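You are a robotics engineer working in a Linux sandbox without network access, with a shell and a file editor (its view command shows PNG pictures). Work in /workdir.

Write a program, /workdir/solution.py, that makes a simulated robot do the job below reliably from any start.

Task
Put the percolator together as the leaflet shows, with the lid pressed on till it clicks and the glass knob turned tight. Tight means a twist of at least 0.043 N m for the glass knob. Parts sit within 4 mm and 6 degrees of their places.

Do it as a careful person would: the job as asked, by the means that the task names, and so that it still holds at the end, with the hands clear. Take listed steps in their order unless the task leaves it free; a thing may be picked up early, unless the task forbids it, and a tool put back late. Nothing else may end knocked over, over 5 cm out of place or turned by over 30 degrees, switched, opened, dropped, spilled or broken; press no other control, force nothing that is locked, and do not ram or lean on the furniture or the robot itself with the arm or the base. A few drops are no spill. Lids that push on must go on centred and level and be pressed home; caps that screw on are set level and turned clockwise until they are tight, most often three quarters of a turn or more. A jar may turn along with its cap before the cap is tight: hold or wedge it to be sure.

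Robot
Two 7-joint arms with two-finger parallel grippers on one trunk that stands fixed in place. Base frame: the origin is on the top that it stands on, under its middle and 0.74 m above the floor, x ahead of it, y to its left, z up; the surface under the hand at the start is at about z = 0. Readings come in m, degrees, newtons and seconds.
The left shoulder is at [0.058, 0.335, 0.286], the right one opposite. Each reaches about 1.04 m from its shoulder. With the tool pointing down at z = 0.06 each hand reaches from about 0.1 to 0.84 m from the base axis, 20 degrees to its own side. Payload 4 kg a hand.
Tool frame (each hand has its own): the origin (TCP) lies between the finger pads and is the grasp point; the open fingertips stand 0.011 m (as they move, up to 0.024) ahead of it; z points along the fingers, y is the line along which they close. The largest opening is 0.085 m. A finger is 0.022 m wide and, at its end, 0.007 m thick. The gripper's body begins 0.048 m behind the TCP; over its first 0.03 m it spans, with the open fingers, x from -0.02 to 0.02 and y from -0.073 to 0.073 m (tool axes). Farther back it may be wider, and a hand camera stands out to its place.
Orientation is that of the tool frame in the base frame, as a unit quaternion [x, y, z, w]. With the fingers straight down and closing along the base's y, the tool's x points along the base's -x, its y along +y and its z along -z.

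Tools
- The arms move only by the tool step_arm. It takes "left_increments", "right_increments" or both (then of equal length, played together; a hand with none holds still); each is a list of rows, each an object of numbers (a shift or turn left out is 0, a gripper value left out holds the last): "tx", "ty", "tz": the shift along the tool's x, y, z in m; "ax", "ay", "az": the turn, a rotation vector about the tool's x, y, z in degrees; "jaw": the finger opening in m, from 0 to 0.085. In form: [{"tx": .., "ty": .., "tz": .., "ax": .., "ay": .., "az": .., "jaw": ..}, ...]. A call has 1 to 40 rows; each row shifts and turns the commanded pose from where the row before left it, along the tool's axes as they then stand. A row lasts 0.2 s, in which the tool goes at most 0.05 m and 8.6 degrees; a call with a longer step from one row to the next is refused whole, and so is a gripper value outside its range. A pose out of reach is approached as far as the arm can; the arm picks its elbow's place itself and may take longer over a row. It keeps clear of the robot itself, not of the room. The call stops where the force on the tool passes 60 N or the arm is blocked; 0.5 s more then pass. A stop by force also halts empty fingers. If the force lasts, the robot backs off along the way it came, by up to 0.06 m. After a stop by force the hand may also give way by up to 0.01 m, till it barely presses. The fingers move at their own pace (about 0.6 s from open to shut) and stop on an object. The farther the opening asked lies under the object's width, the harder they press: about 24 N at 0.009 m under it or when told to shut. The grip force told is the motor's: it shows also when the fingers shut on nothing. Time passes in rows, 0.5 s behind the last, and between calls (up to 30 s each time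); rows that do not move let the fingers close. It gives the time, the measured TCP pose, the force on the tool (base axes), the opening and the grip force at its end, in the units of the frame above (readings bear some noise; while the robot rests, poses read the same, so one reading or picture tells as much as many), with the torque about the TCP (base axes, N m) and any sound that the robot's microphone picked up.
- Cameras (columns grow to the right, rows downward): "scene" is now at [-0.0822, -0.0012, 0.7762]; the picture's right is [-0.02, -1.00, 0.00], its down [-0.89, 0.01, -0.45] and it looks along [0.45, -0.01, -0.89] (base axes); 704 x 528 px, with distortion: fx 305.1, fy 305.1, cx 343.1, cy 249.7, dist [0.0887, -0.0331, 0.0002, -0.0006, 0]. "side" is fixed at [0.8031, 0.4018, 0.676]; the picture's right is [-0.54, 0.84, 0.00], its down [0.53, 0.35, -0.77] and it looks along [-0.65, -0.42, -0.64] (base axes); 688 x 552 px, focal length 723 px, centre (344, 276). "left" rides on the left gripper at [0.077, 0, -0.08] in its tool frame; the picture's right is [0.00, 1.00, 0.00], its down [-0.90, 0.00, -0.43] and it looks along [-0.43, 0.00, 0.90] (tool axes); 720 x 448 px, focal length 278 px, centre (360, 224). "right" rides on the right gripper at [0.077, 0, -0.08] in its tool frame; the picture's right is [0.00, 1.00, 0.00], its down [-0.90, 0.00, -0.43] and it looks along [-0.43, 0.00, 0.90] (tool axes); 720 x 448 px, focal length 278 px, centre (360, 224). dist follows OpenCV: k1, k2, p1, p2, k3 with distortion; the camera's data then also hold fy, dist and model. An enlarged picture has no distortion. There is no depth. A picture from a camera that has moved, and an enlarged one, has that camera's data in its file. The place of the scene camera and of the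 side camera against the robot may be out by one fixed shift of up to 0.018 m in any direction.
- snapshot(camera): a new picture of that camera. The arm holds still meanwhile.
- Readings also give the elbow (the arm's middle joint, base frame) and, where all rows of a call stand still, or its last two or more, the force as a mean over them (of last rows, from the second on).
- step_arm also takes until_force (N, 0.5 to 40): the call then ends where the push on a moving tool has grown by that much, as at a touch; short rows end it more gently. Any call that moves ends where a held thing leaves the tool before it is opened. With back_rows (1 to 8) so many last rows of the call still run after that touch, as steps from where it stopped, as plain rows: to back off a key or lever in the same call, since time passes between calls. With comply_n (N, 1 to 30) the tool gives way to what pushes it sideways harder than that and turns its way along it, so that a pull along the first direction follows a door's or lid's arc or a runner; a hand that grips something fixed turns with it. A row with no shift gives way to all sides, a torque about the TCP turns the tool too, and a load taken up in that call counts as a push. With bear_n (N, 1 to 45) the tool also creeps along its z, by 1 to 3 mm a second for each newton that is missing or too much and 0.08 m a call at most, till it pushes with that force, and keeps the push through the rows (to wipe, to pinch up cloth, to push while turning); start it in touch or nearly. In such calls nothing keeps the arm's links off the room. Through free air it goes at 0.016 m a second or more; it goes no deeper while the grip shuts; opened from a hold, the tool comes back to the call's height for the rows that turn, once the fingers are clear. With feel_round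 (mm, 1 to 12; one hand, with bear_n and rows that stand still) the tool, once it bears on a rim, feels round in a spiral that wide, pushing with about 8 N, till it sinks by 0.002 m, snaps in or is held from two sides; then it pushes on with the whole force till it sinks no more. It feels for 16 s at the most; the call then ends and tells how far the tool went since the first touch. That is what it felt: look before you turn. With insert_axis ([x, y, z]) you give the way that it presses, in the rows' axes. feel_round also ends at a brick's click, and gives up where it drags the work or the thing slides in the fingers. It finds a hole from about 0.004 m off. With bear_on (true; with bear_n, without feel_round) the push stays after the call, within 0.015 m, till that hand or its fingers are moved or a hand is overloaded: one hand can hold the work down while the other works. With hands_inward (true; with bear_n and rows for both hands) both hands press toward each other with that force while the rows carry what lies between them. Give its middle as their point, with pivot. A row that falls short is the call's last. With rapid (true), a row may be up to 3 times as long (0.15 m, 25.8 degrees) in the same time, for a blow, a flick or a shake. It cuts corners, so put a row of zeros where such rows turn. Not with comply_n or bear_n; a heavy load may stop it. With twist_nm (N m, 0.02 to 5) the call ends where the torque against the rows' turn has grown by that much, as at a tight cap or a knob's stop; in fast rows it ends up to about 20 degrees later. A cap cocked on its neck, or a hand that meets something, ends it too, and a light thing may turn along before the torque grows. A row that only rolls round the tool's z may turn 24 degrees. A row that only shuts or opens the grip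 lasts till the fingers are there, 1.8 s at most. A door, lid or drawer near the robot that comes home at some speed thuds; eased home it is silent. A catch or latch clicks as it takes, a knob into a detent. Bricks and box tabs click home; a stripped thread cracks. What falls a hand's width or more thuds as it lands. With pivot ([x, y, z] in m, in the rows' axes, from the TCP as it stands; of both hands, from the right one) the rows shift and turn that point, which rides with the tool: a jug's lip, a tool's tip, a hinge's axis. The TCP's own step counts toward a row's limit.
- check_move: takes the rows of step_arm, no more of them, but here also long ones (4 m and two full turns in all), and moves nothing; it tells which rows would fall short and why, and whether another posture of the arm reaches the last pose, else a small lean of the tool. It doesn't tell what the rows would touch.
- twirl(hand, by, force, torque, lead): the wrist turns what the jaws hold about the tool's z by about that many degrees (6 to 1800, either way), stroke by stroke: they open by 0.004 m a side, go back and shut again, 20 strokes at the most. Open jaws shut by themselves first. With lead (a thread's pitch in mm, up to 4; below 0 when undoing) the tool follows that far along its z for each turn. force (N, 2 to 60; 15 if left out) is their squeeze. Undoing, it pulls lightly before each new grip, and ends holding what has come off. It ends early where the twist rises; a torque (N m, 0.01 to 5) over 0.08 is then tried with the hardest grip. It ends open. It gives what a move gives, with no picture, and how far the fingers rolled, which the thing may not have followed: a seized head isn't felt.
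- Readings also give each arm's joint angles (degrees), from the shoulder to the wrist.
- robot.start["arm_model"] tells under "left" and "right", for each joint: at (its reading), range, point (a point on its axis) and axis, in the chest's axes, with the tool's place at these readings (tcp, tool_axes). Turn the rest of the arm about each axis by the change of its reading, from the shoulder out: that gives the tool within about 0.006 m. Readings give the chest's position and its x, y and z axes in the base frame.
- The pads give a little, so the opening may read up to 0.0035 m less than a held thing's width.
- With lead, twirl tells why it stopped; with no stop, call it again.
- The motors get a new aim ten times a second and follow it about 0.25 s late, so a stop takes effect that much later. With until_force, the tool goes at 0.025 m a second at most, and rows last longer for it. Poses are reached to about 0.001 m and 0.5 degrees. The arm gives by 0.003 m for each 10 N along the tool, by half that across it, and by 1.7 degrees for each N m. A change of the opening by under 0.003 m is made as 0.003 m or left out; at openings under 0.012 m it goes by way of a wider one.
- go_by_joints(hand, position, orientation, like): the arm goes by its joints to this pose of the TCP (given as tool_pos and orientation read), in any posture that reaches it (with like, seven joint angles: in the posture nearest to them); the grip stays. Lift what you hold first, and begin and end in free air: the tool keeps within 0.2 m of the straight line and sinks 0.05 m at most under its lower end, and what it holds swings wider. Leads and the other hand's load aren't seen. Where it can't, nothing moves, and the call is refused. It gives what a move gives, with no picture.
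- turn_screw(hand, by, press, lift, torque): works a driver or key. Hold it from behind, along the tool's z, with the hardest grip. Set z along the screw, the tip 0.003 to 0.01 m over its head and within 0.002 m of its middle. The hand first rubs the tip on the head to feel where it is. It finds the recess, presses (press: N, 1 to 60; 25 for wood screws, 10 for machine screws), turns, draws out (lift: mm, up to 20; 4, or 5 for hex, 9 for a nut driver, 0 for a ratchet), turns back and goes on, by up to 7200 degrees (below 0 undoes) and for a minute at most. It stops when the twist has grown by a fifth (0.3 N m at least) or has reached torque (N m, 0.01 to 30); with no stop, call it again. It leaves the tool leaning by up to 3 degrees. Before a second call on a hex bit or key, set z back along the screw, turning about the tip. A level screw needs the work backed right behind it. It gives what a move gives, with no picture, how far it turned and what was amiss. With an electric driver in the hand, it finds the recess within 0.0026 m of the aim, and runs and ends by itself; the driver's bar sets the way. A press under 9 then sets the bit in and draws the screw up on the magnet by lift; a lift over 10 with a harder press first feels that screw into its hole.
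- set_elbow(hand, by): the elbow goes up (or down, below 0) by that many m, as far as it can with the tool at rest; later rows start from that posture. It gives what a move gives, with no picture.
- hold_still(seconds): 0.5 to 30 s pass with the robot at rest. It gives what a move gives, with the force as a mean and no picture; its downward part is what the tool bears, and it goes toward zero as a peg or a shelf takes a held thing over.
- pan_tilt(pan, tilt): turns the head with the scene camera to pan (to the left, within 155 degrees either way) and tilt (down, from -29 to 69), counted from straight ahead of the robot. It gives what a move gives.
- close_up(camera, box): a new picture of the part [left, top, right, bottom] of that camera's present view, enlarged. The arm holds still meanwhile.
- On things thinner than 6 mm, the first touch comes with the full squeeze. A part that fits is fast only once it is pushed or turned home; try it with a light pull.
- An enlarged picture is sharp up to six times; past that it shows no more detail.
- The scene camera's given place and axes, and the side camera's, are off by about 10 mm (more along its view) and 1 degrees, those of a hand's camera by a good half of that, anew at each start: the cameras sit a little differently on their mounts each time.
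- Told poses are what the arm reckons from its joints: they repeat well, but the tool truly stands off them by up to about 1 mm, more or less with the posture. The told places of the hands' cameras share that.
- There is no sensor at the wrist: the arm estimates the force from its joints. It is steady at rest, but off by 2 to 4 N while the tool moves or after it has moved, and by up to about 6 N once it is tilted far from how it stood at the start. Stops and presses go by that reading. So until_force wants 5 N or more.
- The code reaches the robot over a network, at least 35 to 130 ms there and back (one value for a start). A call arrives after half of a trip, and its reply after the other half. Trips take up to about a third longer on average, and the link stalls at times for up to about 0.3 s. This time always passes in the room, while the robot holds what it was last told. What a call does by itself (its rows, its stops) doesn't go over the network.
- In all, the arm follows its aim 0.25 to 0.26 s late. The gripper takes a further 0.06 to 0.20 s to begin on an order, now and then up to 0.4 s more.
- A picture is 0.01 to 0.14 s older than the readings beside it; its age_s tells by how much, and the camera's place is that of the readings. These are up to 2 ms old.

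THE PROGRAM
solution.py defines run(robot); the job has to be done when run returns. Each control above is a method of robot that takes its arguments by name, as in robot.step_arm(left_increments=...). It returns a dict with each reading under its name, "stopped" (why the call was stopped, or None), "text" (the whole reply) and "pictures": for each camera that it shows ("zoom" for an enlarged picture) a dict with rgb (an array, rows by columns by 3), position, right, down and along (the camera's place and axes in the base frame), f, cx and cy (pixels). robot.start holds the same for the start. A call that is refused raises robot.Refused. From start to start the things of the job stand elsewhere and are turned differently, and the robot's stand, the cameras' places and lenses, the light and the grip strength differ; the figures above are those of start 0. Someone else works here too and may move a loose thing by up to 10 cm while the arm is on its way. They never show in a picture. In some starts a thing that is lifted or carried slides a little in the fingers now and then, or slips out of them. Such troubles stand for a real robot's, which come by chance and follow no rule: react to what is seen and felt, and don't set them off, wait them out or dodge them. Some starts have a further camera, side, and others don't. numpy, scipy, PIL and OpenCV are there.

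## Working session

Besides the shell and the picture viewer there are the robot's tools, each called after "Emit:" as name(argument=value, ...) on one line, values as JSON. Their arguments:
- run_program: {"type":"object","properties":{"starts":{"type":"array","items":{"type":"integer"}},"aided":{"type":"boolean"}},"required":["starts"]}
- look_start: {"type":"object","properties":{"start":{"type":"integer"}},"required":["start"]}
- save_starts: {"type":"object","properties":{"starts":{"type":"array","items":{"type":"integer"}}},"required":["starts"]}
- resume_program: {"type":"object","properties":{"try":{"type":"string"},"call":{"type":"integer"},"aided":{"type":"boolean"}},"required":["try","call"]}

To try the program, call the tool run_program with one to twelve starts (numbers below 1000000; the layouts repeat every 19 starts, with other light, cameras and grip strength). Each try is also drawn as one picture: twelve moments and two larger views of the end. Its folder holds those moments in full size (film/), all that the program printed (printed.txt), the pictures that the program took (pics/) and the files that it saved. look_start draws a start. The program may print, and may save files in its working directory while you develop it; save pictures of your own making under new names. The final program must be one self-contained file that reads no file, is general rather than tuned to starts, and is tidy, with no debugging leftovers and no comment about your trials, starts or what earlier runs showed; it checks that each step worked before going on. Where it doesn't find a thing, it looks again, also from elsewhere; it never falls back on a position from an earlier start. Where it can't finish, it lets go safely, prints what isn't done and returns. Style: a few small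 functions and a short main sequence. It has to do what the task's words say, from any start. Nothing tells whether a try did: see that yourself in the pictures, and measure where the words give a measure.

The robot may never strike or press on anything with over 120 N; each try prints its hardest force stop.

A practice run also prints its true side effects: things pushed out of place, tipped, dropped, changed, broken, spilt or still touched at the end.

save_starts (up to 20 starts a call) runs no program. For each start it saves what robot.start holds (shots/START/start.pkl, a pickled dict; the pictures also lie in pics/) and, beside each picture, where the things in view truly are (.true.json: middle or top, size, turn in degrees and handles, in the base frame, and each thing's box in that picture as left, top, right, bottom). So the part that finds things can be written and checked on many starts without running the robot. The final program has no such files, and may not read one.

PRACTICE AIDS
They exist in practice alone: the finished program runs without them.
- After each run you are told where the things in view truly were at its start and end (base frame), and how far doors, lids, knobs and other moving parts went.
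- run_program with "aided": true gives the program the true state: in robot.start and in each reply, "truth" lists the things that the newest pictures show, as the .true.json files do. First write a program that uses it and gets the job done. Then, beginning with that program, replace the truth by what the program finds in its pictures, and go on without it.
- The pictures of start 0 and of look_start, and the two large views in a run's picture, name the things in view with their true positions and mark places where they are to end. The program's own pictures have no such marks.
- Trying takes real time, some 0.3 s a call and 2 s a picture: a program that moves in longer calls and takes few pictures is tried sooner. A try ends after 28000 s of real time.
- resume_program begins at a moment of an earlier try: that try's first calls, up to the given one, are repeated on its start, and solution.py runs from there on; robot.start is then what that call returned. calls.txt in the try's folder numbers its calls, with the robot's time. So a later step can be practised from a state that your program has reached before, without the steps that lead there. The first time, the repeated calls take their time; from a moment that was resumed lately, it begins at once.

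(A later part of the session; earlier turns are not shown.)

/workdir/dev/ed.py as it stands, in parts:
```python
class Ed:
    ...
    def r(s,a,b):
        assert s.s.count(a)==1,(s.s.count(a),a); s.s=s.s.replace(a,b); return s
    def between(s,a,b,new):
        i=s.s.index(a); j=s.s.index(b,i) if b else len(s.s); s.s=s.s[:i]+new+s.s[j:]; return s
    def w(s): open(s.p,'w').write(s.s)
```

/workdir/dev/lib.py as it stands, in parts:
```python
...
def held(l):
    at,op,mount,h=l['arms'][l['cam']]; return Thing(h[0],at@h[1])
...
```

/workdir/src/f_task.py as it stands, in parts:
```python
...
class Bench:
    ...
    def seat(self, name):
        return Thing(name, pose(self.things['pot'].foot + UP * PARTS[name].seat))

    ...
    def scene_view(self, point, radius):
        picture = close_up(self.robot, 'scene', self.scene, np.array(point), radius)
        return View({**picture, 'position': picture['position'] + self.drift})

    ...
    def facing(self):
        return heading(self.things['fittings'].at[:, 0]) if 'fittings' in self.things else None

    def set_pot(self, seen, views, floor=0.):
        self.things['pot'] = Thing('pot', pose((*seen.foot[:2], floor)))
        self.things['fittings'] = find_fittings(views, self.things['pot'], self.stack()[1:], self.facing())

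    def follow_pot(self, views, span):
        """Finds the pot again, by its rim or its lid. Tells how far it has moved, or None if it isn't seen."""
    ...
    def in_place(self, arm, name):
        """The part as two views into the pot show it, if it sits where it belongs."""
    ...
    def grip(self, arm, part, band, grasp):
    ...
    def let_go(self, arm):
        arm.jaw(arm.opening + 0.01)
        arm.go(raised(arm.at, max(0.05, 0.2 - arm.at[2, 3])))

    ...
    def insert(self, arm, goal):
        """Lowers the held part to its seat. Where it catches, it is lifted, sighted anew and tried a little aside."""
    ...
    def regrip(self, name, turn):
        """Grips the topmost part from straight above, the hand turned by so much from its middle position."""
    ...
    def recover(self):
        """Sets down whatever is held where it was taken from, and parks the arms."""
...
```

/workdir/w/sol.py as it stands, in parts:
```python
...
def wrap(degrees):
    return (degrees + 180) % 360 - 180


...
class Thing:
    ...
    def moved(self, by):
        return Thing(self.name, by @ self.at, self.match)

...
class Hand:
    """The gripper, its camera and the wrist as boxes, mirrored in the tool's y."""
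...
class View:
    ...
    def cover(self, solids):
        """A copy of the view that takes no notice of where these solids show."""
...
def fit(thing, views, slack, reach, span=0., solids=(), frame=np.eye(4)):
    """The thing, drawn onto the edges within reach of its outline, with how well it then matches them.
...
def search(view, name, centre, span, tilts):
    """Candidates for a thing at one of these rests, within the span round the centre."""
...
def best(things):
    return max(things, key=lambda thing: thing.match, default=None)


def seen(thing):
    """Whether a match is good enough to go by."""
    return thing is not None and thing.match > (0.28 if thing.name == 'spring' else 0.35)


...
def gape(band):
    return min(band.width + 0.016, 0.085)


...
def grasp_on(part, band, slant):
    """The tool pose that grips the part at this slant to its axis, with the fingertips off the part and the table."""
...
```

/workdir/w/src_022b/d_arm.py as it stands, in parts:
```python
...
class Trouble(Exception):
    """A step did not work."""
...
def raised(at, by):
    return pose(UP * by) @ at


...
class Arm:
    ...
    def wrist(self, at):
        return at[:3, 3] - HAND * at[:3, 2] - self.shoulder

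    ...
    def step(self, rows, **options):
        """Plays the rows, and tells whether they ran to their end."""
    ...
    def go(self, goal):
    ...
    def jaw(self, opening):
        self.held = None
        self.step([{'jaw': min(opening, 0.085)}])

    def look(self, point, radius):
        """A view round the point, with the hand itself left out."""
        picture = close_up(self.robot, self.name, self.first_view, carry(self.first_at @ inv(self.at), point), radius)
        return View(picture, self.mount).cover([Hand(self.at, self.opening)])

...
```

```bash
cd /workdir && cp -r src w/src_022c && cat > /tmp/e1.py <<'EOF'
import sys; sys.path.insert(0,'/workdir/dev')
from ed import Ed
e=Ed('src/f_task.py')
e.r('''    def follow_pot(self, views, span):
        """Finds the pot again, by its rim or its lid. Tells how far it has moved, or None if it isn't seen."""
''','''    def follow_pot(self, view, span, *wider):
        """Finds the pot again, by its rim or its lid. Tells how far it has moved, or None if it isn't seen."""
''')
e.r('''best(fit(thing, views, (5, 5, 0.5, 0, 0, 0), 0.0015, 0.006) for mark in marks
                     for thing in search(views[0], mark.name''','''best(fit(thing, [view], (5, 5, 0.5, 0, 0, 0), 0.0015, 0.006) for mark in marks
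                     for thing in search(view, mark.name''')
e.r('''            self.set_pot(found, views)
            return norm''','''            self.set_pot(found, [view, *wider])
            return norm''')
e.r('self.follow_pot([arm.look(pot.top, 0.11)], 0.02)','self.follow_pot(arm.look(pot.top, 0.11), 0.02)')
e.r('self.follow_pot([view], 0.03)','self.follow_pot(view, 0.03)')
e.r('self.follow_pot([arm.look(entry, 0.2).cover([arm.held.moved(arm.at)])], 0.13)','self.follow_pot(arm.look(entry, 0.2).cover([arm.held.moved(arm.at)]), 0.13)')
e.r('self.follow_pot([arm.look(pot.top, 0.1)], 0.03)','self.follow_pot(arm.look(pot.top, 0.1), 0.03)')
e.r('''        off = part.middle - seat.middle
        return part if shown and max(norm(off[:2]), abs(off[2])) < 0.004 and part.tilt < 5 else None
''','''        off = part.middle - seat.middle
        play = 1.7 if name == 'lid' and not self.clicked() else 1  # Till it is pressed home, the lid rides on the rim.
        return part if shown and max(norm(off[:2]), abs(off[2])) < 0.004 * play and part.tilt < 5 * play else None
''')
e.r('''    def others(self, *but):''','''    def clicked(self):
        return any(arm.clicked for arm in self.arms)

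    def others(self, *but):''')
e.r('''            if any(arm.clicked for arm in self.arms):
                return self.let_go(arm)''','''            if self.clicked():
                return self.let_go(arm)''')
e.r('''            if not plan:
                raise Trouble(f'no hand can take the {name} as it lies')''','''            if not plan:
                self.mistaken.append(self.things.pop(name).middle)
                raise Trouble(f'no hand can take the {name} as it lies')''')
e.between('    def tighten_knob(self):','    def recover(self):','''    def pot_facing(self, arm):
        """How the pot is turned. The hand on the knob hides its one side from either camera, so both are asked."""
        top = self.things['pot'].top
        self.follow_pot(arm.look(top, 0.12), 0.01, self.scene_view(top, 0.12).cover([Hand(arm.at, arm.opening)]))
        return self.facing()

    def tighten_knob(self):
        """Turns the knob, pressing the pot onto the table, till the pot turns along, which takes well over the twist asked."""
        arm, knob, band = self.regrip('knob', 72)
        grasp, before = grasp_on(knob, band, 0), self.pot_facing(arm)
        for stroke in range(1, 49):
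            arm.step([{'az': 6}] * 3, bear_n=10)
            if wrap(before - self.pot_facing(arm)) > 6:
                self.let_go(arm)
                if not self.in_place(arm, 'knob') or wrap(before - self.pot_facing(arm)) < 4:
                    raise Trouble('the knob is not sure to be tight')
                return
            if stroke % 8 == 0:
                arm.jaw(gape(band))
                grasp[:2, 3] = self.things['pot'].foot[:2]
                arm.go(raised(grasp, 0.01))
                self.grip(arm, knob, band, grasp)
                arm.held = None
        raise Trouble('the knob does not get tight')

''')
e.r('for retry in range(8):','for retry in range(12):')
e.w()
e=Ed('src/d_arm.py')
e.r('''        if not 0.27 < span < 0.715 or wrist[0] < 0.03 or twist > 135 or from_other_arm < 0.19:
''','''        past_table = self.side * wrist[1] > 0.15 and wrist[2] < 0.015  # Low and far aside, it might meet other furniture.
        if not 0.27 < span < 0.715 or wrist[0] < 0.03 or twist > 135 or from_other_arm < 0.19 or past_table:
''').w()
EOF
python3 /tmp/e1.py && dev/build.sh && cd dev && export OMP_NUM_THREADS=1 OPENBLAS_NUM_THREADS=1 && time python3 t_plan.py "range(19)"
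```

```text
1414 solution.py
 0 |ste l 0,-0 d0 |spr l 15,-0 d28 |bas l -30,-0 d0 |fil r 120,10 d24 |spr l -75,10 d-0 |lid r 0,-10 d0 |kno l 30,-20 d0 4s
 1 |ste l -15,-0 d-0 |spr l 15,-0 d28 |bas r 75,-0 d0 |fil r -45,-10 d28 |spr l -75,10 d0 |lid r 0,-8 d0 |kno r -15,-30 d-0 4s
 2 |ste l 15,-0 d0 |spr l -15,-0 d28 |bas r 120,0 d0 |fil l 15,-10 d28 |spr l -45,-0 d0 |lid r 15,-0 d0 |kno l -75,-0 d0 4s
 3 |ste l -15,-0 d0 |spr r 60,-0 d28 |bas r 75,-0 d0 |fil l -0,-20 d26 |spr r 45,-0 d0 |lid r -15,-0 d0 |kno r -15,-30 d0 5s
 4 |ste l 0,-0 d0 |spr l 45,-0 d28 |bas l -30,-0 d0 |fil l -30,-0 d28 |spr l -75,-0 d0 |lid r 0,-0 d-0 |kno r -0,-20 d0 5s
 5 |ste l -15,-0 d0 |spr l -15,-0 d28 |bas r 75,-0 d0 |fil l -0,-20 d26 |spr r 30,-0 d0 |lid r 0,-8 d0 |kno r 30,-0 d0 7s
 6 |ste l -60,-0 d0 |spr l -45,-0 d28 |bas r 45,-0 d0 |fil r 60,-0 d28 |spr r 15,-0 d0 |lid r 15,30 d0 |kno r 80,62 ->t90 [30. 30.] [ 0.56 -0.19  0.02] |kno r 30,50 d-0 8s
 7 |ste l 0,-0 d-0 |spr l 15,-0 d28 |bas l -15,-0 d0 |fil r 150,0 d28 |spr r 15,-0 d0 |lid l -75,-2 d0 |kno l -120,10 d-0 4s
 8 |ste l -15,-0 d-0 |spr l -30,-0 d28 |bas l -45,-0 d0 |fil l -0,-10 d28 |spr l -75,-0 d0 |lid r 0,-7 d0 |kno r -0,-10 d-0 6s
 9 |ste l -15,-0 d0 |spr l -15,-0 d28 |bas r 75,-0 d0 |fil r 105,10 d24 |spr r 30,-0 d0 |lid l -75,-2 d0 |kno l 30,-20 d0 6s
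10 |ste l 0,-0 d0 |spr r 90,-20 ->t0 [-30.  70.] [ 0.5 -0.3  0. ] |spr r 8,0 d28 |bas l -15,-0 d0 |fil l -0,-20 d26 |spr r 45,-0 d0 |lid r -0,-18 d-0 |kno r 135,50 ->t90 [ 30. -40.] [ 0.26 -0.19  0.02] |kno r 30,-40 ->t90 [ 30. -40.] [ 0.36 -0.19  0.02] |kno l -150,-20 ->t0 [-30.  70.] [ 0.4  -0.25  0.  ] |kno r 12,0 d0 26s
11 |ste l -30,-0 d0 |spr l -30,-0 d28 |bas r 60,-0 d0 |fil r 75,-0 d28 |spr r -60,-0 d0 |lid r -15,-6 d0 |kno r -15,-20 d0 6s
12 |ste l -15,-0 d0 |spr l -0,-10 d34 |bas r 75,-0 d0 |fil r 90,10 d24 |spr r 30,-0 d0 |lid r 0,-9 d-0 |kno r -15,-20 d0 3s
13 |ste l -45,-0 d-0 |spr r 45,-0 d28 |bas r 75,-0 d0 |fil r -30,-10 d28 |spr l -75,-0 d0 |lid r 0,-7 d-0 |kno r -15,-30 d0 5s
14 |ste r 60,-0 d0 |spr l -45,-0 d28 |bas l -30,-0 d0 |fil r 75,-0 d28 |spr r 15,-10 d0 |lid r -15,-0 d0 |kno r -15,-10 d0 5s
15 |ste l 0,-0 d-0 |spr l -15,-0 d28 |bas r 75,-0 d0 |fil l -0,-20 d26 |spr l -75,10 d0 |lid r -15,-8 d0 |kno r -15,-20 d0 4s
16 |ste l -15,-0 d-0 |spr l -30,-0 d28 |bas l -45,-0 d0 |fil r 75,-0 d28 |spr l -75,-0 d0 |lid r 15,-0 d0 |kno r -0,-20 d0 6s
17 |ste l 0,-0 d0 |spr l 105,0 d28 |bas l -30,-0 d0 |fil l 15,-20 d26 |spr l -75,-0 d0 |lid r 0,-8 d0 |kno r -0,-20 d-0 8s
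18 |ste l 15,-0 d-0 |spr l 0,-0 d28 |bas r 135,0 d0 |fil l 15,-20 d26 |spr r 45,-0 d0 |lid r 15,-0 d0 |kno l -75,10 d-0 4s
real	2m6.693s
user	2m3.854s
sys	0m0.966s
```

Emit:
run_program(starts=[5,10,6,13,14,15,16,17,18], aided=true)

```text
start 5: the program ran to its end; ended at 524 s after 370 calls; force stops 0; side effects: none; picture: runs/023_start5/film.png
truly, at the start (base frame, m): percolator pot middle [0.349, 0.035, 0.065], turned -97.0 degrees; pump stem middle [0.366, 0.277, 0.079], turned 76.0 degrees; basket spring middle [0.33, 0.205, 0.017], turned -44.0 degrees; coffee basket middle [0.261, 0.22, 0.033], turned -92.0 degrees; filter disc middle [0.265, 0.342, 0.016], turned -92.0 degrees; spreader plate middle [0.283, -0.142, 0.015], turned 50.0 degrees; percolator lid middle [0.305, -0.361, 0.021], turned 132.0 degrees; glass knob middle [0.424, -0.183, 0.024], turned -169.0 degrees; percolator leaflet middle [0.622, -0.005, 0.133], turned -90.0 degrees; percolator parts board middle [0.318, 0.279, 0.01], turned -92.0 degrees; percolator lid board middle [0.31, -0.225, 0.004], turned -90.0 degrees
truly, at the end (base frame, m): percolator pot middle [0.346, 0.04, 0.065], turned -113.0 degrees; pump stem middle [0.354, 0.055, 0.075], turned 37.0 degrees; basket spring middle [0.354, 0.056, 0.057], turned -146.0 degrees; coffee basket middle [0.354, 0.055, 0.091], turned -121.0 degrees; filter disc middle [0.353, 0.055, 0.078], turned 161.0 degrees; spreader plate middle [0.354, 0.056, 0.123], turned 67.0 degrees; percolator lid middle [0.353, 0.056, 0.135], turned -171.0 degrees; glass knob middle [0.353, 0.056, 0.157], turned -153.0 degrees; percolator parts board middle [0.318, 0.279, 0.01], turned -92.0 degrees; percolator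 lid board middle [0.31, -0.225, 0.004], turned -90.0 degrees
The percolator is together.

start 10: the program ran to its end; ended at 765 s after 483 calls; force stops 0; side effects: none; picture: runs/023_start10/film.png
truly, at the start (base frame, m): percolator pot middle [0.351, 0.041, 0.065], turned -1.0 degrees; pump stem middle [0.39, 0.343, 0.079], turned -77.0 degrees; basket spring middle [0.288, 0.15, 0.007], turned -177.0 degrees; coffee basket middle [0.418, 0.207, 0.033], turned -149.0 degrees; filter disc middle [0.255, 0.357, 0.016], turned -90.0 degrees; spreader plate middle [0.296, -0.123, 0.015], turned -148.0 degrees; percolator lid middle [0.243, -0.352, 0.021], turned -161.0 degrees; glass knob middle [0.171, -0.044, 0.016], turned 82.0 degrees; percolator leaflet middle [0.609, 0.03, 0.133], turned -88.0 degrees; percolator lid board middle [0.309, -0.214, 0.004], turned -87.0 degrees; percolator parts board middle [0.31, 0.295, 0.01], turned -90.0 degrees
truly, at the end (base frame, m): percolator pot middle [0.35, 0.032, 0.065], turned -16.0 degrees; pump stem middle [0.334, 0.037, 0.075], turned -119.0 degrees; basket spring middle [0.334, 0.037, 0.057], turned 58.0 degrees; coffee basket middle [0.334, 0.036, 0.091], turned -151.0 degrees; filter disc middle [0.334, 0.036, 0.078], turned -149.0 degrees; spreader plate middle [0.334, 0.036, 0.123], turned -168.0 degrees; percolator lid middle [0.333, 0.037, 0.135], turned -103.0 degrees; glass knob middle [0.333, 0.037, 0.157], turned -3.0 degrees; percolator parts board middle [0.309, 0.296, 0.01], turned -90.0 degrees; percolator lid board middle [0.309, -0.214, 0.004], turned -87.0 degrees
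the fingers met something beside the spring
the fingers met something beside the spring
The percolator is together.

start 6: the program ran to its end; ended at 704 s after 462 calls; force stops 0; side effects: none; picture: runs/023_start6/film.png
truly, at the start (base frame, m): percolator pot middle [0.526, 0.01, 0.065], turned -121.0 degrees; pump stem middle [0.211, 0.066, 0.079], turned -38.0 degrees; basket spring middle [0.361, 0.059, 0.017], turned -42.0 degrees; coffee basket middle [0.309, -0.053, 0.033], turned -13.0 degrees; filter disc middle [0.193, -0.095, 0.016], turned 0.0 degrees; spreader plate middle [0.715, -0.098, 0.015], turned 0.0 degrees; percolator lid middle [0.853, -0.068, 0.022], turned 41.0 degrees; glass knob middle [0.706, 0.161, 0.018], turned 33.0 degrees; percolator leaflet middle [0.504, 0.269, 0.133], turned 1.0 degrees; percolator parts board middle [0.255, -0.04, 0.01], turned 0.0 degrees
truly, at the end (base frame, m): percolator pot middle [0.481, 0.068, 0.065], turned -140.0 degrees; pump stem middle [0.496, 0.08, 0.075], turned -32.0 degrees; basket spring middle [0.495, 0.08, 0.057], turned 151.0 degrees; coffee basket middle [0.496, 0.081, 0.091], turned -59.0 degrees; filter disc middle [0.495, 0.081, 0.078], turned 98.0 degrees; spreader plate middle [0.496, 0.08, 0.123], turned -5.0 degrees; percolator lid middle [0.494, 0.08, 0.136], turned 29.0 degrees; glass knob middle [0.494, 0.08, 0.158], turned -122.0 degrees; percolator leaflet middle [0.499, 0.269, 0.133], turned 0.0 degrees
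the views of the pot do not agree
the basket left the fingers
the spreader is not where it was seen
The percolator is together.

start 13: the program ran to its end; ended at 521 s after 369 calls; force stops 0; side effects: none; picture: runs/023_start13/film.png
truly, at the start (base frame, m): percolator pot middle [0.31, -0.036, 0.065], turned 17.0 degrees; pump stem middle [0.322, 0.132, 0.079], turned 146.0 degrees; basket spring middle [0.265, 0.235, 0.017], turned 16.0 degrees; coffee basket middle [0.201, 0.134, 0.033], turned 45.0 degrees; filter disc middle [0.203, 0.293, 0.016], turned -89.0 degrees; spreader plate middle [0.229, -0.228, 0.015], turned -23.0 degrees; percolator lid middle [0.376, -0.377, 0.02], turned -20.0 degrees; glass knob middle [0.19, -0.384, 0.024], turned 38.0 degrees; percolator parts board middle [0.259, 0.231, 0.01], turned -89.0 degrees; percolator leaflet middle [0.558, 0.023, 0.133], turned -89.0 degrees; percolator lid board middle [0.26, -0.275, 0.004], turned -90.0 degrees
truly, at the end (base frame, m): percolator pot middle [0.308, -0.04, 0.065], turned 1.0 degrees; pump stem middle [0.292, -0.039, 0.075], turned 107.0 degrees; basket spring middle [0.292, -0.038, 0.057], turned -74.0 degrees; coffee basket middle [0.292, -0.039, 0.091], turned -24.0 degrees; filter disc middle [0.292, -0.038, 0.078], turned -44.0 degrees; spreader plate middle [0.292, -0.038, 0.123], turned 40.0 degrees; percolator lid middle [0.291, -0.04, 0.136], turned -3.0 degrees; glass knob middle [0.291, -0.04, 0.158], turned 95.0 degrees; water bottle middle [0.1, 0.71, 0.167], turned 90.0 degrees; percolator lid board middle [0.26, -0.275, 0.004], turned -90.0 degrees; percolator parts board middle [0.259, 0.231, 0.01], turned -89.0 degrees
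The percolator is together.

start 14: the program ran to its end; ended at 536 s after 383 calls; force stops 0; side effects: none; picture: runs/023_start14/film.png
truly, at the start (base frame, m): percolator pot middle [0.338, -0.093, 0.065], turned -16.0 degrees; pump stem middle [0.294, 0.044, 0.071], turned -90.0 degrees; basket spring middle [0.356, 0.278, 0.017], turned 26.0 degrees; coffee basket middle [0.397, 0.189, 0.033], turned 2.0 degrees; filter disc middle [0.281, 0.21, 0.016], turned -68.0 degrees; spreader plate middle [0.293, -0.259, 0.015], turned 3.0 degrees; percolator lid middle [0.404, -0.407, 0.022], turned 108.0 degrees; glass knob middle [0.279, -0.379, 0.024], turned 1.0 degrees; percolator leaflet middle [0.596, -0.13, 0.133], turned -87.0 degrees; percolator parts board middle [0.327, 0.207, 0.01], turned -92.0 degrees; percolator lid board middle [0.314, -0.34, 0.004], turned -89.0 degrees
truly, at the end (base frame, m): percolator pot middle [0.338, -0.097, 0.065], turned -34.0 degrees; pump stem middle [0.324, -0.087, 0.075], turned -130.0 degrees; basket spring middle [0.324, -0.088, 0.057], turned 25.0 degrees; coffee basket middle [0.325, -0.087, 0.091], turned -29.0 degrees; filter disc middle [0.325, -0.087, 0.078], turned -84.0 degrees; spreader plate middle [0.325, -0.088, 0.123], turned -28.0 degrees; percolator lid middle [0.323, -0.087, 0.135], turned 101.0 degrees; glass knob middle [0.323, -0.087, 0.157], turned 27.0 degrees; percolator lid board middle [0.314, -0.34, 0.004], turned -89.0 degrees; percolator parts board middle [0.327, 0.207, 0.01], turned -92.0 degrees
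the filter has moved
The percolator is together.

start 15: the program ran to its end; ended at 533 s after 371 calls; force stops 0; side effects: none; picture: runs/023_start15/film.png
truly, at the start (base frame, m): percolator pot middle [0.302, -0.023, 0.065], turned -109.0 degrees; pump stem middle [0.32, 0.324, 0.079], turned -110.0 degrees; basket spring middle [0.342, 0.253, 0.017], turned 88.0 degrees; coffee basket middle [0.237, 0.201, 0.033], turned -89.0 degrees; filter disc middle [0.236, 0.323, 0.016], turned -89.0 degrees; spreader plate middle [0.202, -0.215, 0.015], turned -90.0 degrees; percolator lid middle [0.348, -0.395, 0.02], turned 106.0 degrees; glass knob middle [0.218, -0.371, 0.024], turned 9.0 degrees; percolator leaflet middle [0.538, 0.068, 0.133], turned -87.0 degrees; percolator parts board middle [0.291, 0.262, 0.01], turned -89.0 degrees; percolator lid board middle [0.26, -0.275, 0.004], turned -90.0 degrees
truly, at the end (base frame, m): percolator pot middle [0.298, -0.016, 0.065], turned -126.0 degrees; pump stem middle [0.308, -0.003, 0.075], turned 178.0 degrees; basket spring middle [0.307, -0.002, 0.057], turned 5.0 degrees; coffee basket middle [0.308, -0.003, 0.091], turned -115.0 degrees; filter disc middle [0.308, -0.002, 0.078], turned -166.0 degrees; spreader plate middle [0.308, -0.003, 0.123], turned -83.0 degrees; percolator lid middle [0.308, -0.002, 0.136], turned 168.0 degrees; glass knob middle [0.308, -0.002, 0.158], turned 66.0 degrees; lid middle [0.1, 0.71, 0.27], turned 90.0 degrees; percolator lid board middle [0.26, -0.275, 0.004], turned -90.0 degrees; water bottle middle [0.1, 0.71, 0.167], turned 90.0 degrees; percolator parts board middle [0.291, 0.262, 0.01], turned -89.0 degrees
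The percolator is together.

start 16: the program ran to its end; ended at 516 s after 366 calls; force stops 0; side effects: none; picture: runs/023_start16/film.png
truly, at the start (base frame, m): percolator pot middle [0.271, -0.078, 0.065], turned -25.0 degrees; pump stem middle [0.351, 0.237, 0.079], turned 70.0 degrees; basket spring middle [0.407, 0.095, 0.017], turned 36.0 degrees; coffee basket middle [0.267, 0.135, 0.033], turned -85.0 degrees; filter disc middle [0.255, 0.257, 0.016], turned -85.0 degrees; spreader plate middle [0.252, -0.265, 0.015], turned -90.0 degrees; percolator lid middle [0.42, -0.268, 0.022], turned 17.0 degrees; glass knob middle [0.248, -0.351, 0.024], turned 180.0 degrees; percolator leaflet middle [0.61, -0.122, 0.133], turned -90.0 degrees; percolator parts board middle [0.316, 0.2, 0.01], turned -85.0 degrees; percolator lid board middle [0.31, -0.325, 0.004], turned -90.0 degrees
truly, at the end (base frame, m): percolator pot middle [0.269, -0.08, 0.065], turned -42.0 degrees; pump stem middle [0.256, -0.07, 0.075], turned 2.0 degrees; basket spring middle [0.255, -0.069, 0.057], turned 30.0 degrees; coffee basket middle [0.256, -0.07, 0.091], turned -88.0 degrees; filter disc middle [0.255, -0.07, 0.078], turned -168.0 degrees; spreader plate middle [0.256, -0.069, 0.123], turned -94.0 degrees; percolator lid middle [0.256, -0.069, 0.135], turned 55.0 degrees; glass knob middle [0.256, -0.069, 0.157], turned -128.0 degrees; percolator lid board middle [0.31, -0.325, 0.004], turned -90.0 degrees; percolator parts board middle [0.316, 0.2, 0.01], turned -85.0 degrees
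The percolator is together.

start 17: the program ran to its end; ended at 643 s after 421 calls; force stops 0; side effects: none; picture: runs/023_start17/film.png
truly, at the start (base frame, m): percolator pot middle [0.379, 0.046, 0.065], turned -173.0 degrees; pump stem middle [0.348, 0.356, 0.079], turned -77.0 degrees; basket spring middle [0.379, 0.151, 0.009], turned -57.0 degrees; coffee basket middle [0.297, 0.22, 0.033], turned -70.0 degrees; filter disc middle [0.255, 0.363, 0.016], turned -88.0 degrees; spreader plate middle [0.261, -0.164, 0.015], turned 86.0 degrees; percolator lid middle [0.443, -0.289, 0.021], turned -88.0 degrees; glass knob middle [0.239, -0.319, 0.024], turned 41.0 degrees; percolator parts board middle [0.312, 0.303, 0.01], turned -88.0 degrees; percolator lid board middle [0.308, -0.226, 0.004], turned -87.0 degrees; percolator leaflet middle [0.616, 0.046, 0.133], turned -88.0 degrees
truly, at the end (base frame, m): percolator pot middle [0.382, 0.055, 0.065], turned 171.0 degrees; pump stem middle [0.4, 0.052, 0.075], turned -127.0 degrees; basket spring middle [0.4, 0.053, 0.057], turned -114.0 degrees; coffee basket middle [0.4, 0.052, 0.091], turned -58.0 degrees; filter disc middle [0.4, 0.052, 0.078], turned -111.0 degrees; spreader plate middle [0.4, 0.052, 0.123], turned 106.0 degrees; percolator lid middle [0.399, 0.052, 0.136], turned -56.0 degrees; glass knob middle [0.399, 0.052, 0.158], turned 54.0 degrees; percolator parts board middle [0.312, 0.303, 0.01], turned -88.0 degrees; percolator lid board middle [0.308, -0.226, 0.004], turned -87.0 degrees
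the fingers met something beside the spring
the fingers met something beside the spring
the fingers met something beside the spring
the fingers met something beside the spring
The percolator is together.

start 18: the program ran to its end; ended at 561 s after 389 calls; force stops 0; side effects: none; picture: runs/023_start18/film.png
truly, at the start (base frame, m): percolator pot middle [0.243, 0.084, 0.065], turned 89.0 degrees; pump stem middle [0.366, 0.419, 0.079], turned -106.0 degrees; basket spring middle [0.358, 0.319, 0.017], turned 108.0 degrees; coffee basket middle [0.251, 0.297, 0.033], turned -168.0 degrees; filter disc middle [0.204, 0.394, 0.016], turned -84.0 degrees; spreader plate middle [0.301, -0.112, 0.015], turned -171.0 degrees; percolator lid middle [0.329, -0.298, 0.022], turned 121.0 degrees; glass knob middle [0.186, -0.219, 0.024], turned 109.0 degrees; percolator leaflet middle [0.547, -0.024, 0.133], turned -96.0 degrees; percolator parts board middle [0.265, 0.339, 0.01], turned -84.0 degrees
truly, at the end (base frame, m): percolator pot middle [0.25, 0.083, 0.065], turned 72.0 degrees; pump stem middle [0.245, 0.066, 0.075], turned 164.0 degrees; basket spring middle [0.244, 0.066, 0.057], turned -33.0 degrees; coffee basket middle [0.244, 0.066, 0.091], turned 125.0 degrees; filter disc middle [0.244, 0.066, 0.078], turned 138.0 degrees; spreader plate middle [0.245, 0.066, 0.123], turned -170.0 degrees; percolator lid middle [0.244, 0.066, 0.135], turned 160.0 degrees; glass knob middle [0.244, 0.066, 0.157], turned 106.0 degrees; percolator parts board middle [0.265, 0.339, 0.01], turned -84.0 degrees
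the spring has moved
The percolator is together.
```

```bash
cd /workdir && for s in 10 17; do echo == $s; awk '/put_in \(.spring/,/put_in \(.basket/' runs/023_start$s/dev.txt | cut -c1-210; done
```

```text
== 10
## put_in ('spring',) call 79 t 139 pic 36
 choose[35] left grasp [-92.0, 70.0, 0.0] goal [514.0, 350.0, 27.0] [-0.0, -20.0, -0.0] pot False band 0
 inspect[37] spring m0.58 [289.0, 140.0, 8.7] t90.0 err[1.0, -1.2, 1.7] tt90
 choose[37] left grasp [-90.0, 70.0, 0.0] goal [514.0, 350.0, 27.0] [-0.0, -20.0, -0.0] pot False band 0
   ELBOW left [0.228, 0.7138, 0.3239] [-65.5, 85.4, -38.2, 137.7, -45.5, 16.1, 176.5]
   [90] NOTE ['stopped in row 5 (left hand): the force on the tool changed by as much as was asked; the c']
   ELBOW left [0.2209, 0.718, 0.307] [-66.5, 87.6, -39.6, 137.2, -37.8, 13.2, 169.3]
the fingers met something beside the spring
   ELBOW left [0.2211, 0.7179, 0.3061] [-66.6, 87.8, -39.3, 137.0, -37.6, 13.8, 169.3]
   [95] UNWIND left [-150.2, 1.6, -123.9, 96.0, 1.2, 85.0, 26.3] [-137.3, 2.5, -113.2, 95.9, 2.6, 85.0, 23.9]
## put_in ('spring',) call 95 t 175 pic 39
   [96] UNWIND left [-137.3, 2.5, -113.2, 95.9, 2.6, 85.0, 23.9] [-21.9, -2.5, 2.2, 97.3, 0.1, 85.1, 24.1]
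   CHECK right hand would fall short: row 27, 28 (row 27: the arm would meet the robot's body; short by 0.011 m and 0.0 degrees; another posture of the arm reaches the last pose)
 choose[38] left grasp [-90.0, 70.0, 0.0] goal [514.0, 350.0, 27.0] [-0.0, -20.0, -0.0] pot False band 0
 inspect[40] spring m0.61 [289.2, 139.8, 10.7] t90.0 err[1.2, -1.4, 3.7] tt90
 choose[40] left grasp [-90.0, 70.0, 0.0] goal [514.0, 350.0, 27.0] [-0.0, -20.0, -0.0] pot False band 0
   ELBOW left [0.2629, 0.6909, 0.3601] [-59.7, 80.4, -36.3, 134.7, -41.9, 23.0, 171.3]
   [108] NOTE ['stopped in row 5 (left hand): the force on the tool changed by as much as was asked; the c']
   ELBOW left [0.2539, 0.7001, 0.333] [-61.4, 84.1, -38.3, 133.3, -32.5, 20.4, 163.0]
the fingers met something beside the spring
   ELBOW left [0.2539, 0.701, 0.3328] [-61.5, 84.2, -38.2, 133.1, -32.4, 20.7, 163.0]
   [113] UNWIND left [-149.3, 1.8, -122.9, 96.1, 0.9, 85.0, 26.1] [-134.0, 2.9, -110.0, 96.0, 2.7, 84.8, 23.5]
## put_in ('spring',) call 113 t 222 pic 42
   [114] UNWIND left [-134.0, 2.9, -110.0, 96.0, 2.7, 84.8, 23.5] [-135.2, 2.9, -111.5, 96.0, 2.7, 84.8, 23.4]
 choose[41] right grasp [90.0, -20.0, -0.0] goal [532.0, -311.0, 16.0] [30.0, 70.0, -0.0] pot False band 0
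   [116] UNWIND left [-135.2, 2.9, -111.5, 96.0, 2.7, 84.8, 23.4] [-32.4, -2.0, -7.9, 96.9, -0.1, 85.3, 24.3]
 inspect[43] spring m0.61 [288.8, 140.7, 8.1] t90.0 err[0.1, -0.5, 1.1] tt90
 choose[43] right grasp [95.0, -20.0, -0.0] goal [532.0, -311.0, 16.0] [30.0, 70.0, -0.0] pot False band 0
 grip[44] spring m0.50 [288.6, 140.1, 7.2] t90.0 err[-0.1, -1.0, 0.2] tt90 w 0.0149 off [-0.5, -0.5, 0.1]
   ELBOW right [0.1411, -0.7299, 0.388] [-77.0, 76.8, -85.7, 141.1, -21.8, -32.5, 97.0]
   ELBOW right [0.1268, -0.731, 0.1759] [-79.2, 105.9, -64.5, 135.4, 0.4, -33.3, 111.7]
   [131] NOTE ['stopped in row 8 (right hand): the force on the tool changed by as much as was asked; the ']
   ELBOW right [0.1241, -0.7259, 0.158] [-79.6, 108.4, -61.7, 133.5, 3.4, -32.9, 112.0]
 lower[44] off [0.2, -0.1, 11.9] foot 4.1 F [0.4, -1.7, -0.2]
   ELBOW right [0.1228, -0.7259, 0.158] [-79.6, 108.5, -61.7, 133.6, 3.7, -32.9, 112.1]
   ELBOW right [0.144, -0.735, 0.3641] [-76.7, 80.1, -83.2, 141.6, -19.3, -33.8, 98.7]
 choose[44] right grasp [-2.0, -1.0, -0.0] goal [334.0, 40.0, 107.0] [0.0, 0.0, -0.0] pot True band 0
   ELBOW right [0.1383, -0.7291, 0.3941] [-77.4, 75.9, -85.7, 141.2, -22.0, -31.8, 96.6]
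 inspect[46] spring m0.69 [552.0, -300.2, 5.9] t0.0 err[2.0, 0.8, 5.8] tt180
 choose[46] right grasp [0.0, -0.0, -0.0] goal [334.0, 40.0, 107.0] [-0.0, 0.0, -0.0] pot True band 0
 grip[47] spring m0.53 [552.2, -301.4, 5.8] t0.0 err[2.2, -0.4, 5.7] tt180 w 0.0144 off [0.3, 0.8, -0.4]
 check_grip[49] shift [-0.4, 0.3, 2.2] turn 5.0 spring m0.67 [282.4, 40.5, 167.4] t5.1 err[1.2, -0.5, 3.2] tt180
 sight[50] [332.8, 39.5, 146.0] rel pot [-1.1, -1.4] m0.70 err[0.4, -0.4, -0.5] tt0
 lower[50] off [-0.6, -0.2, -0.5] foot 73.4 F [-0.2, -0.2, 0.9]
 in_place[53] ok rel [-1.3, -0.0, 1.6] ev [0.61, 0.67] spring m0.59 [332.7, 40.4, 49.6] t0.6 err[0.8, 0.4, 1.4] tt180
## put_in ('basket',) call 163 t 311 pic 54
== 17
## put_in ('spring',) call 79 t 128 pic 36
 choose[35] left grasp [105.0, 0.0, 0.0] goal [396.0, 49.0, 107.0] [0.0, 0.0, -0.0] pot True band 0
 inspect[37] spring m0.59 [378.9, 153.3, 7.9] t0.0 err[-0.1, 2.3, 7.8] tt0
 choose[37] left grasp [105.0, 0.0, 0.0] goal [396.0, 49.0, 107.0] [0.0, 0.0, -0.0] pot True band 0
   [89] NOTE ['stopped in row 5 (left hand): the force on the tool changed by as much as was asked; the c']
the fingers met something beside the spring
   [94] UNWIND left [36.4, -6.7, 54.6, 98.5, 5.4, 85.4, 17.5] [-18.5, -2.8, 5.4, 97.6, 0.3, 85.0, 23.8]
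## put_in ('spring',) call 94 t 160 pic 39
 choose[38] right grasp [105.0, 0.0, 0.0] goal [396.0, 49.0, 107.0] [30.0, 0.0, -0.0] pot True band 0
 inspect[40] spring m0.64 [378.8, 153.0, 7.0] t0.0 err[-0.2, 2.0, 6.9] tt0
 choose[40] right grasp [105.0, 0.0, 0.0] goal [396.0, 49.0, 107.0] [30.0, 0.0, -0.0] pot True band 0
   [104] NOTE ['stopped in row 4 (right hand): the force on the tool changed by as much as was asked; the ']
the fingers met something beside the spring
## put_in ('spring',) call 108 t 190 pic 42
 choose[41] left grasp [105.0, 0.0, 0.0] goal [396.0, 49.0, 107.0] [0.0, 0.0, -0.0] pot True band 0
 inspect[43] spring m0.62 [378.7, 153.1, 7.0] t0.0 err[-0.3, 2.1, 6.9] tt0
 choose[43] left grasp [105.0, 0.0, 0.0] goal [396.0, 49.0, 107.0] [0.0, 0.0, -0.0] pot True band 0
   [118] NOTE ['stopped in row 4 (left hand): the force on the tool changed by as much as was asked; the c']
the fingers met something beside the spring
## put_in ('spring',) call 122 t 225 pic 45
 choose[44] right grasp [105.0, 0.0, 0.0] goal [396.0, 49.0, 107.0] [30.0, 0.0, -0.0] pot True band 0
 inspect[46] spring m0.59 [379.1, 152.3, 5.0] t0.0 err[0.1, 1.3, 4.9] tt0
 choose[46] right grasp [105.0, 0.0, 0.0] goal [396.0, 49.0, 107.0] [30.0, 0.0, -0.0] pot True band 0
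   [132] NOTE ['stopped in row 5 (right hand): the force on the tool changed by as much as was asked; the ']
the fingers met something beside the spring
## put_in ('spring',) call 136 t 262 pic 48
 choose[47] left grasp [60.0, -10.0, 0.0] goal [399.0, 49.0, 111.0] [-0.0, -10.0, -0.0] pot True band 0
 inspect[49] spring m0.63 [379.5, 152.3, 5.2] t0.0 err[0.5, 1.3, 5.0] tt0
 choose[49] left grasp [60.0, -10.0, 0.0] goal [399.0, 49.0, 111.0] [-0.0, -10.0, -0.0] pot True band 0
 grip[50] spring m0.68 [378.5, 151.1, 0.1] t0.0 err[-0.5, 0.1, -0.1] tt0 w 0.0144 off [-0.0, 0.0, -0.4]
 check_grip[52] shift [1.6, -0.3, -1.3] turn 5.0 spring m0.74 [346.7, 49.9, 173.0] t5.0 err[1.5, 0.9, 1.8] tt0
 sight[53] [396.8, 49.7, 146.0] rel pot [0.6, 0.6] m0.71 err[-0.2, 0.7, -0.5] tt0
 lower[53] off [0.3, -0.3, 0.5] foot 80.5 F [-1.3, 1.2, 1.3]
 in_place[56] ok rel [1.2, 0.1, 0.8] ev [0.72, 0.45] spring m0.57 [396.8, 48.7, 48.8] t2.2 err[0.7, 0.0, 0.7] tt0
## put_in ('basket',) call 166 t 313 pic 57
```

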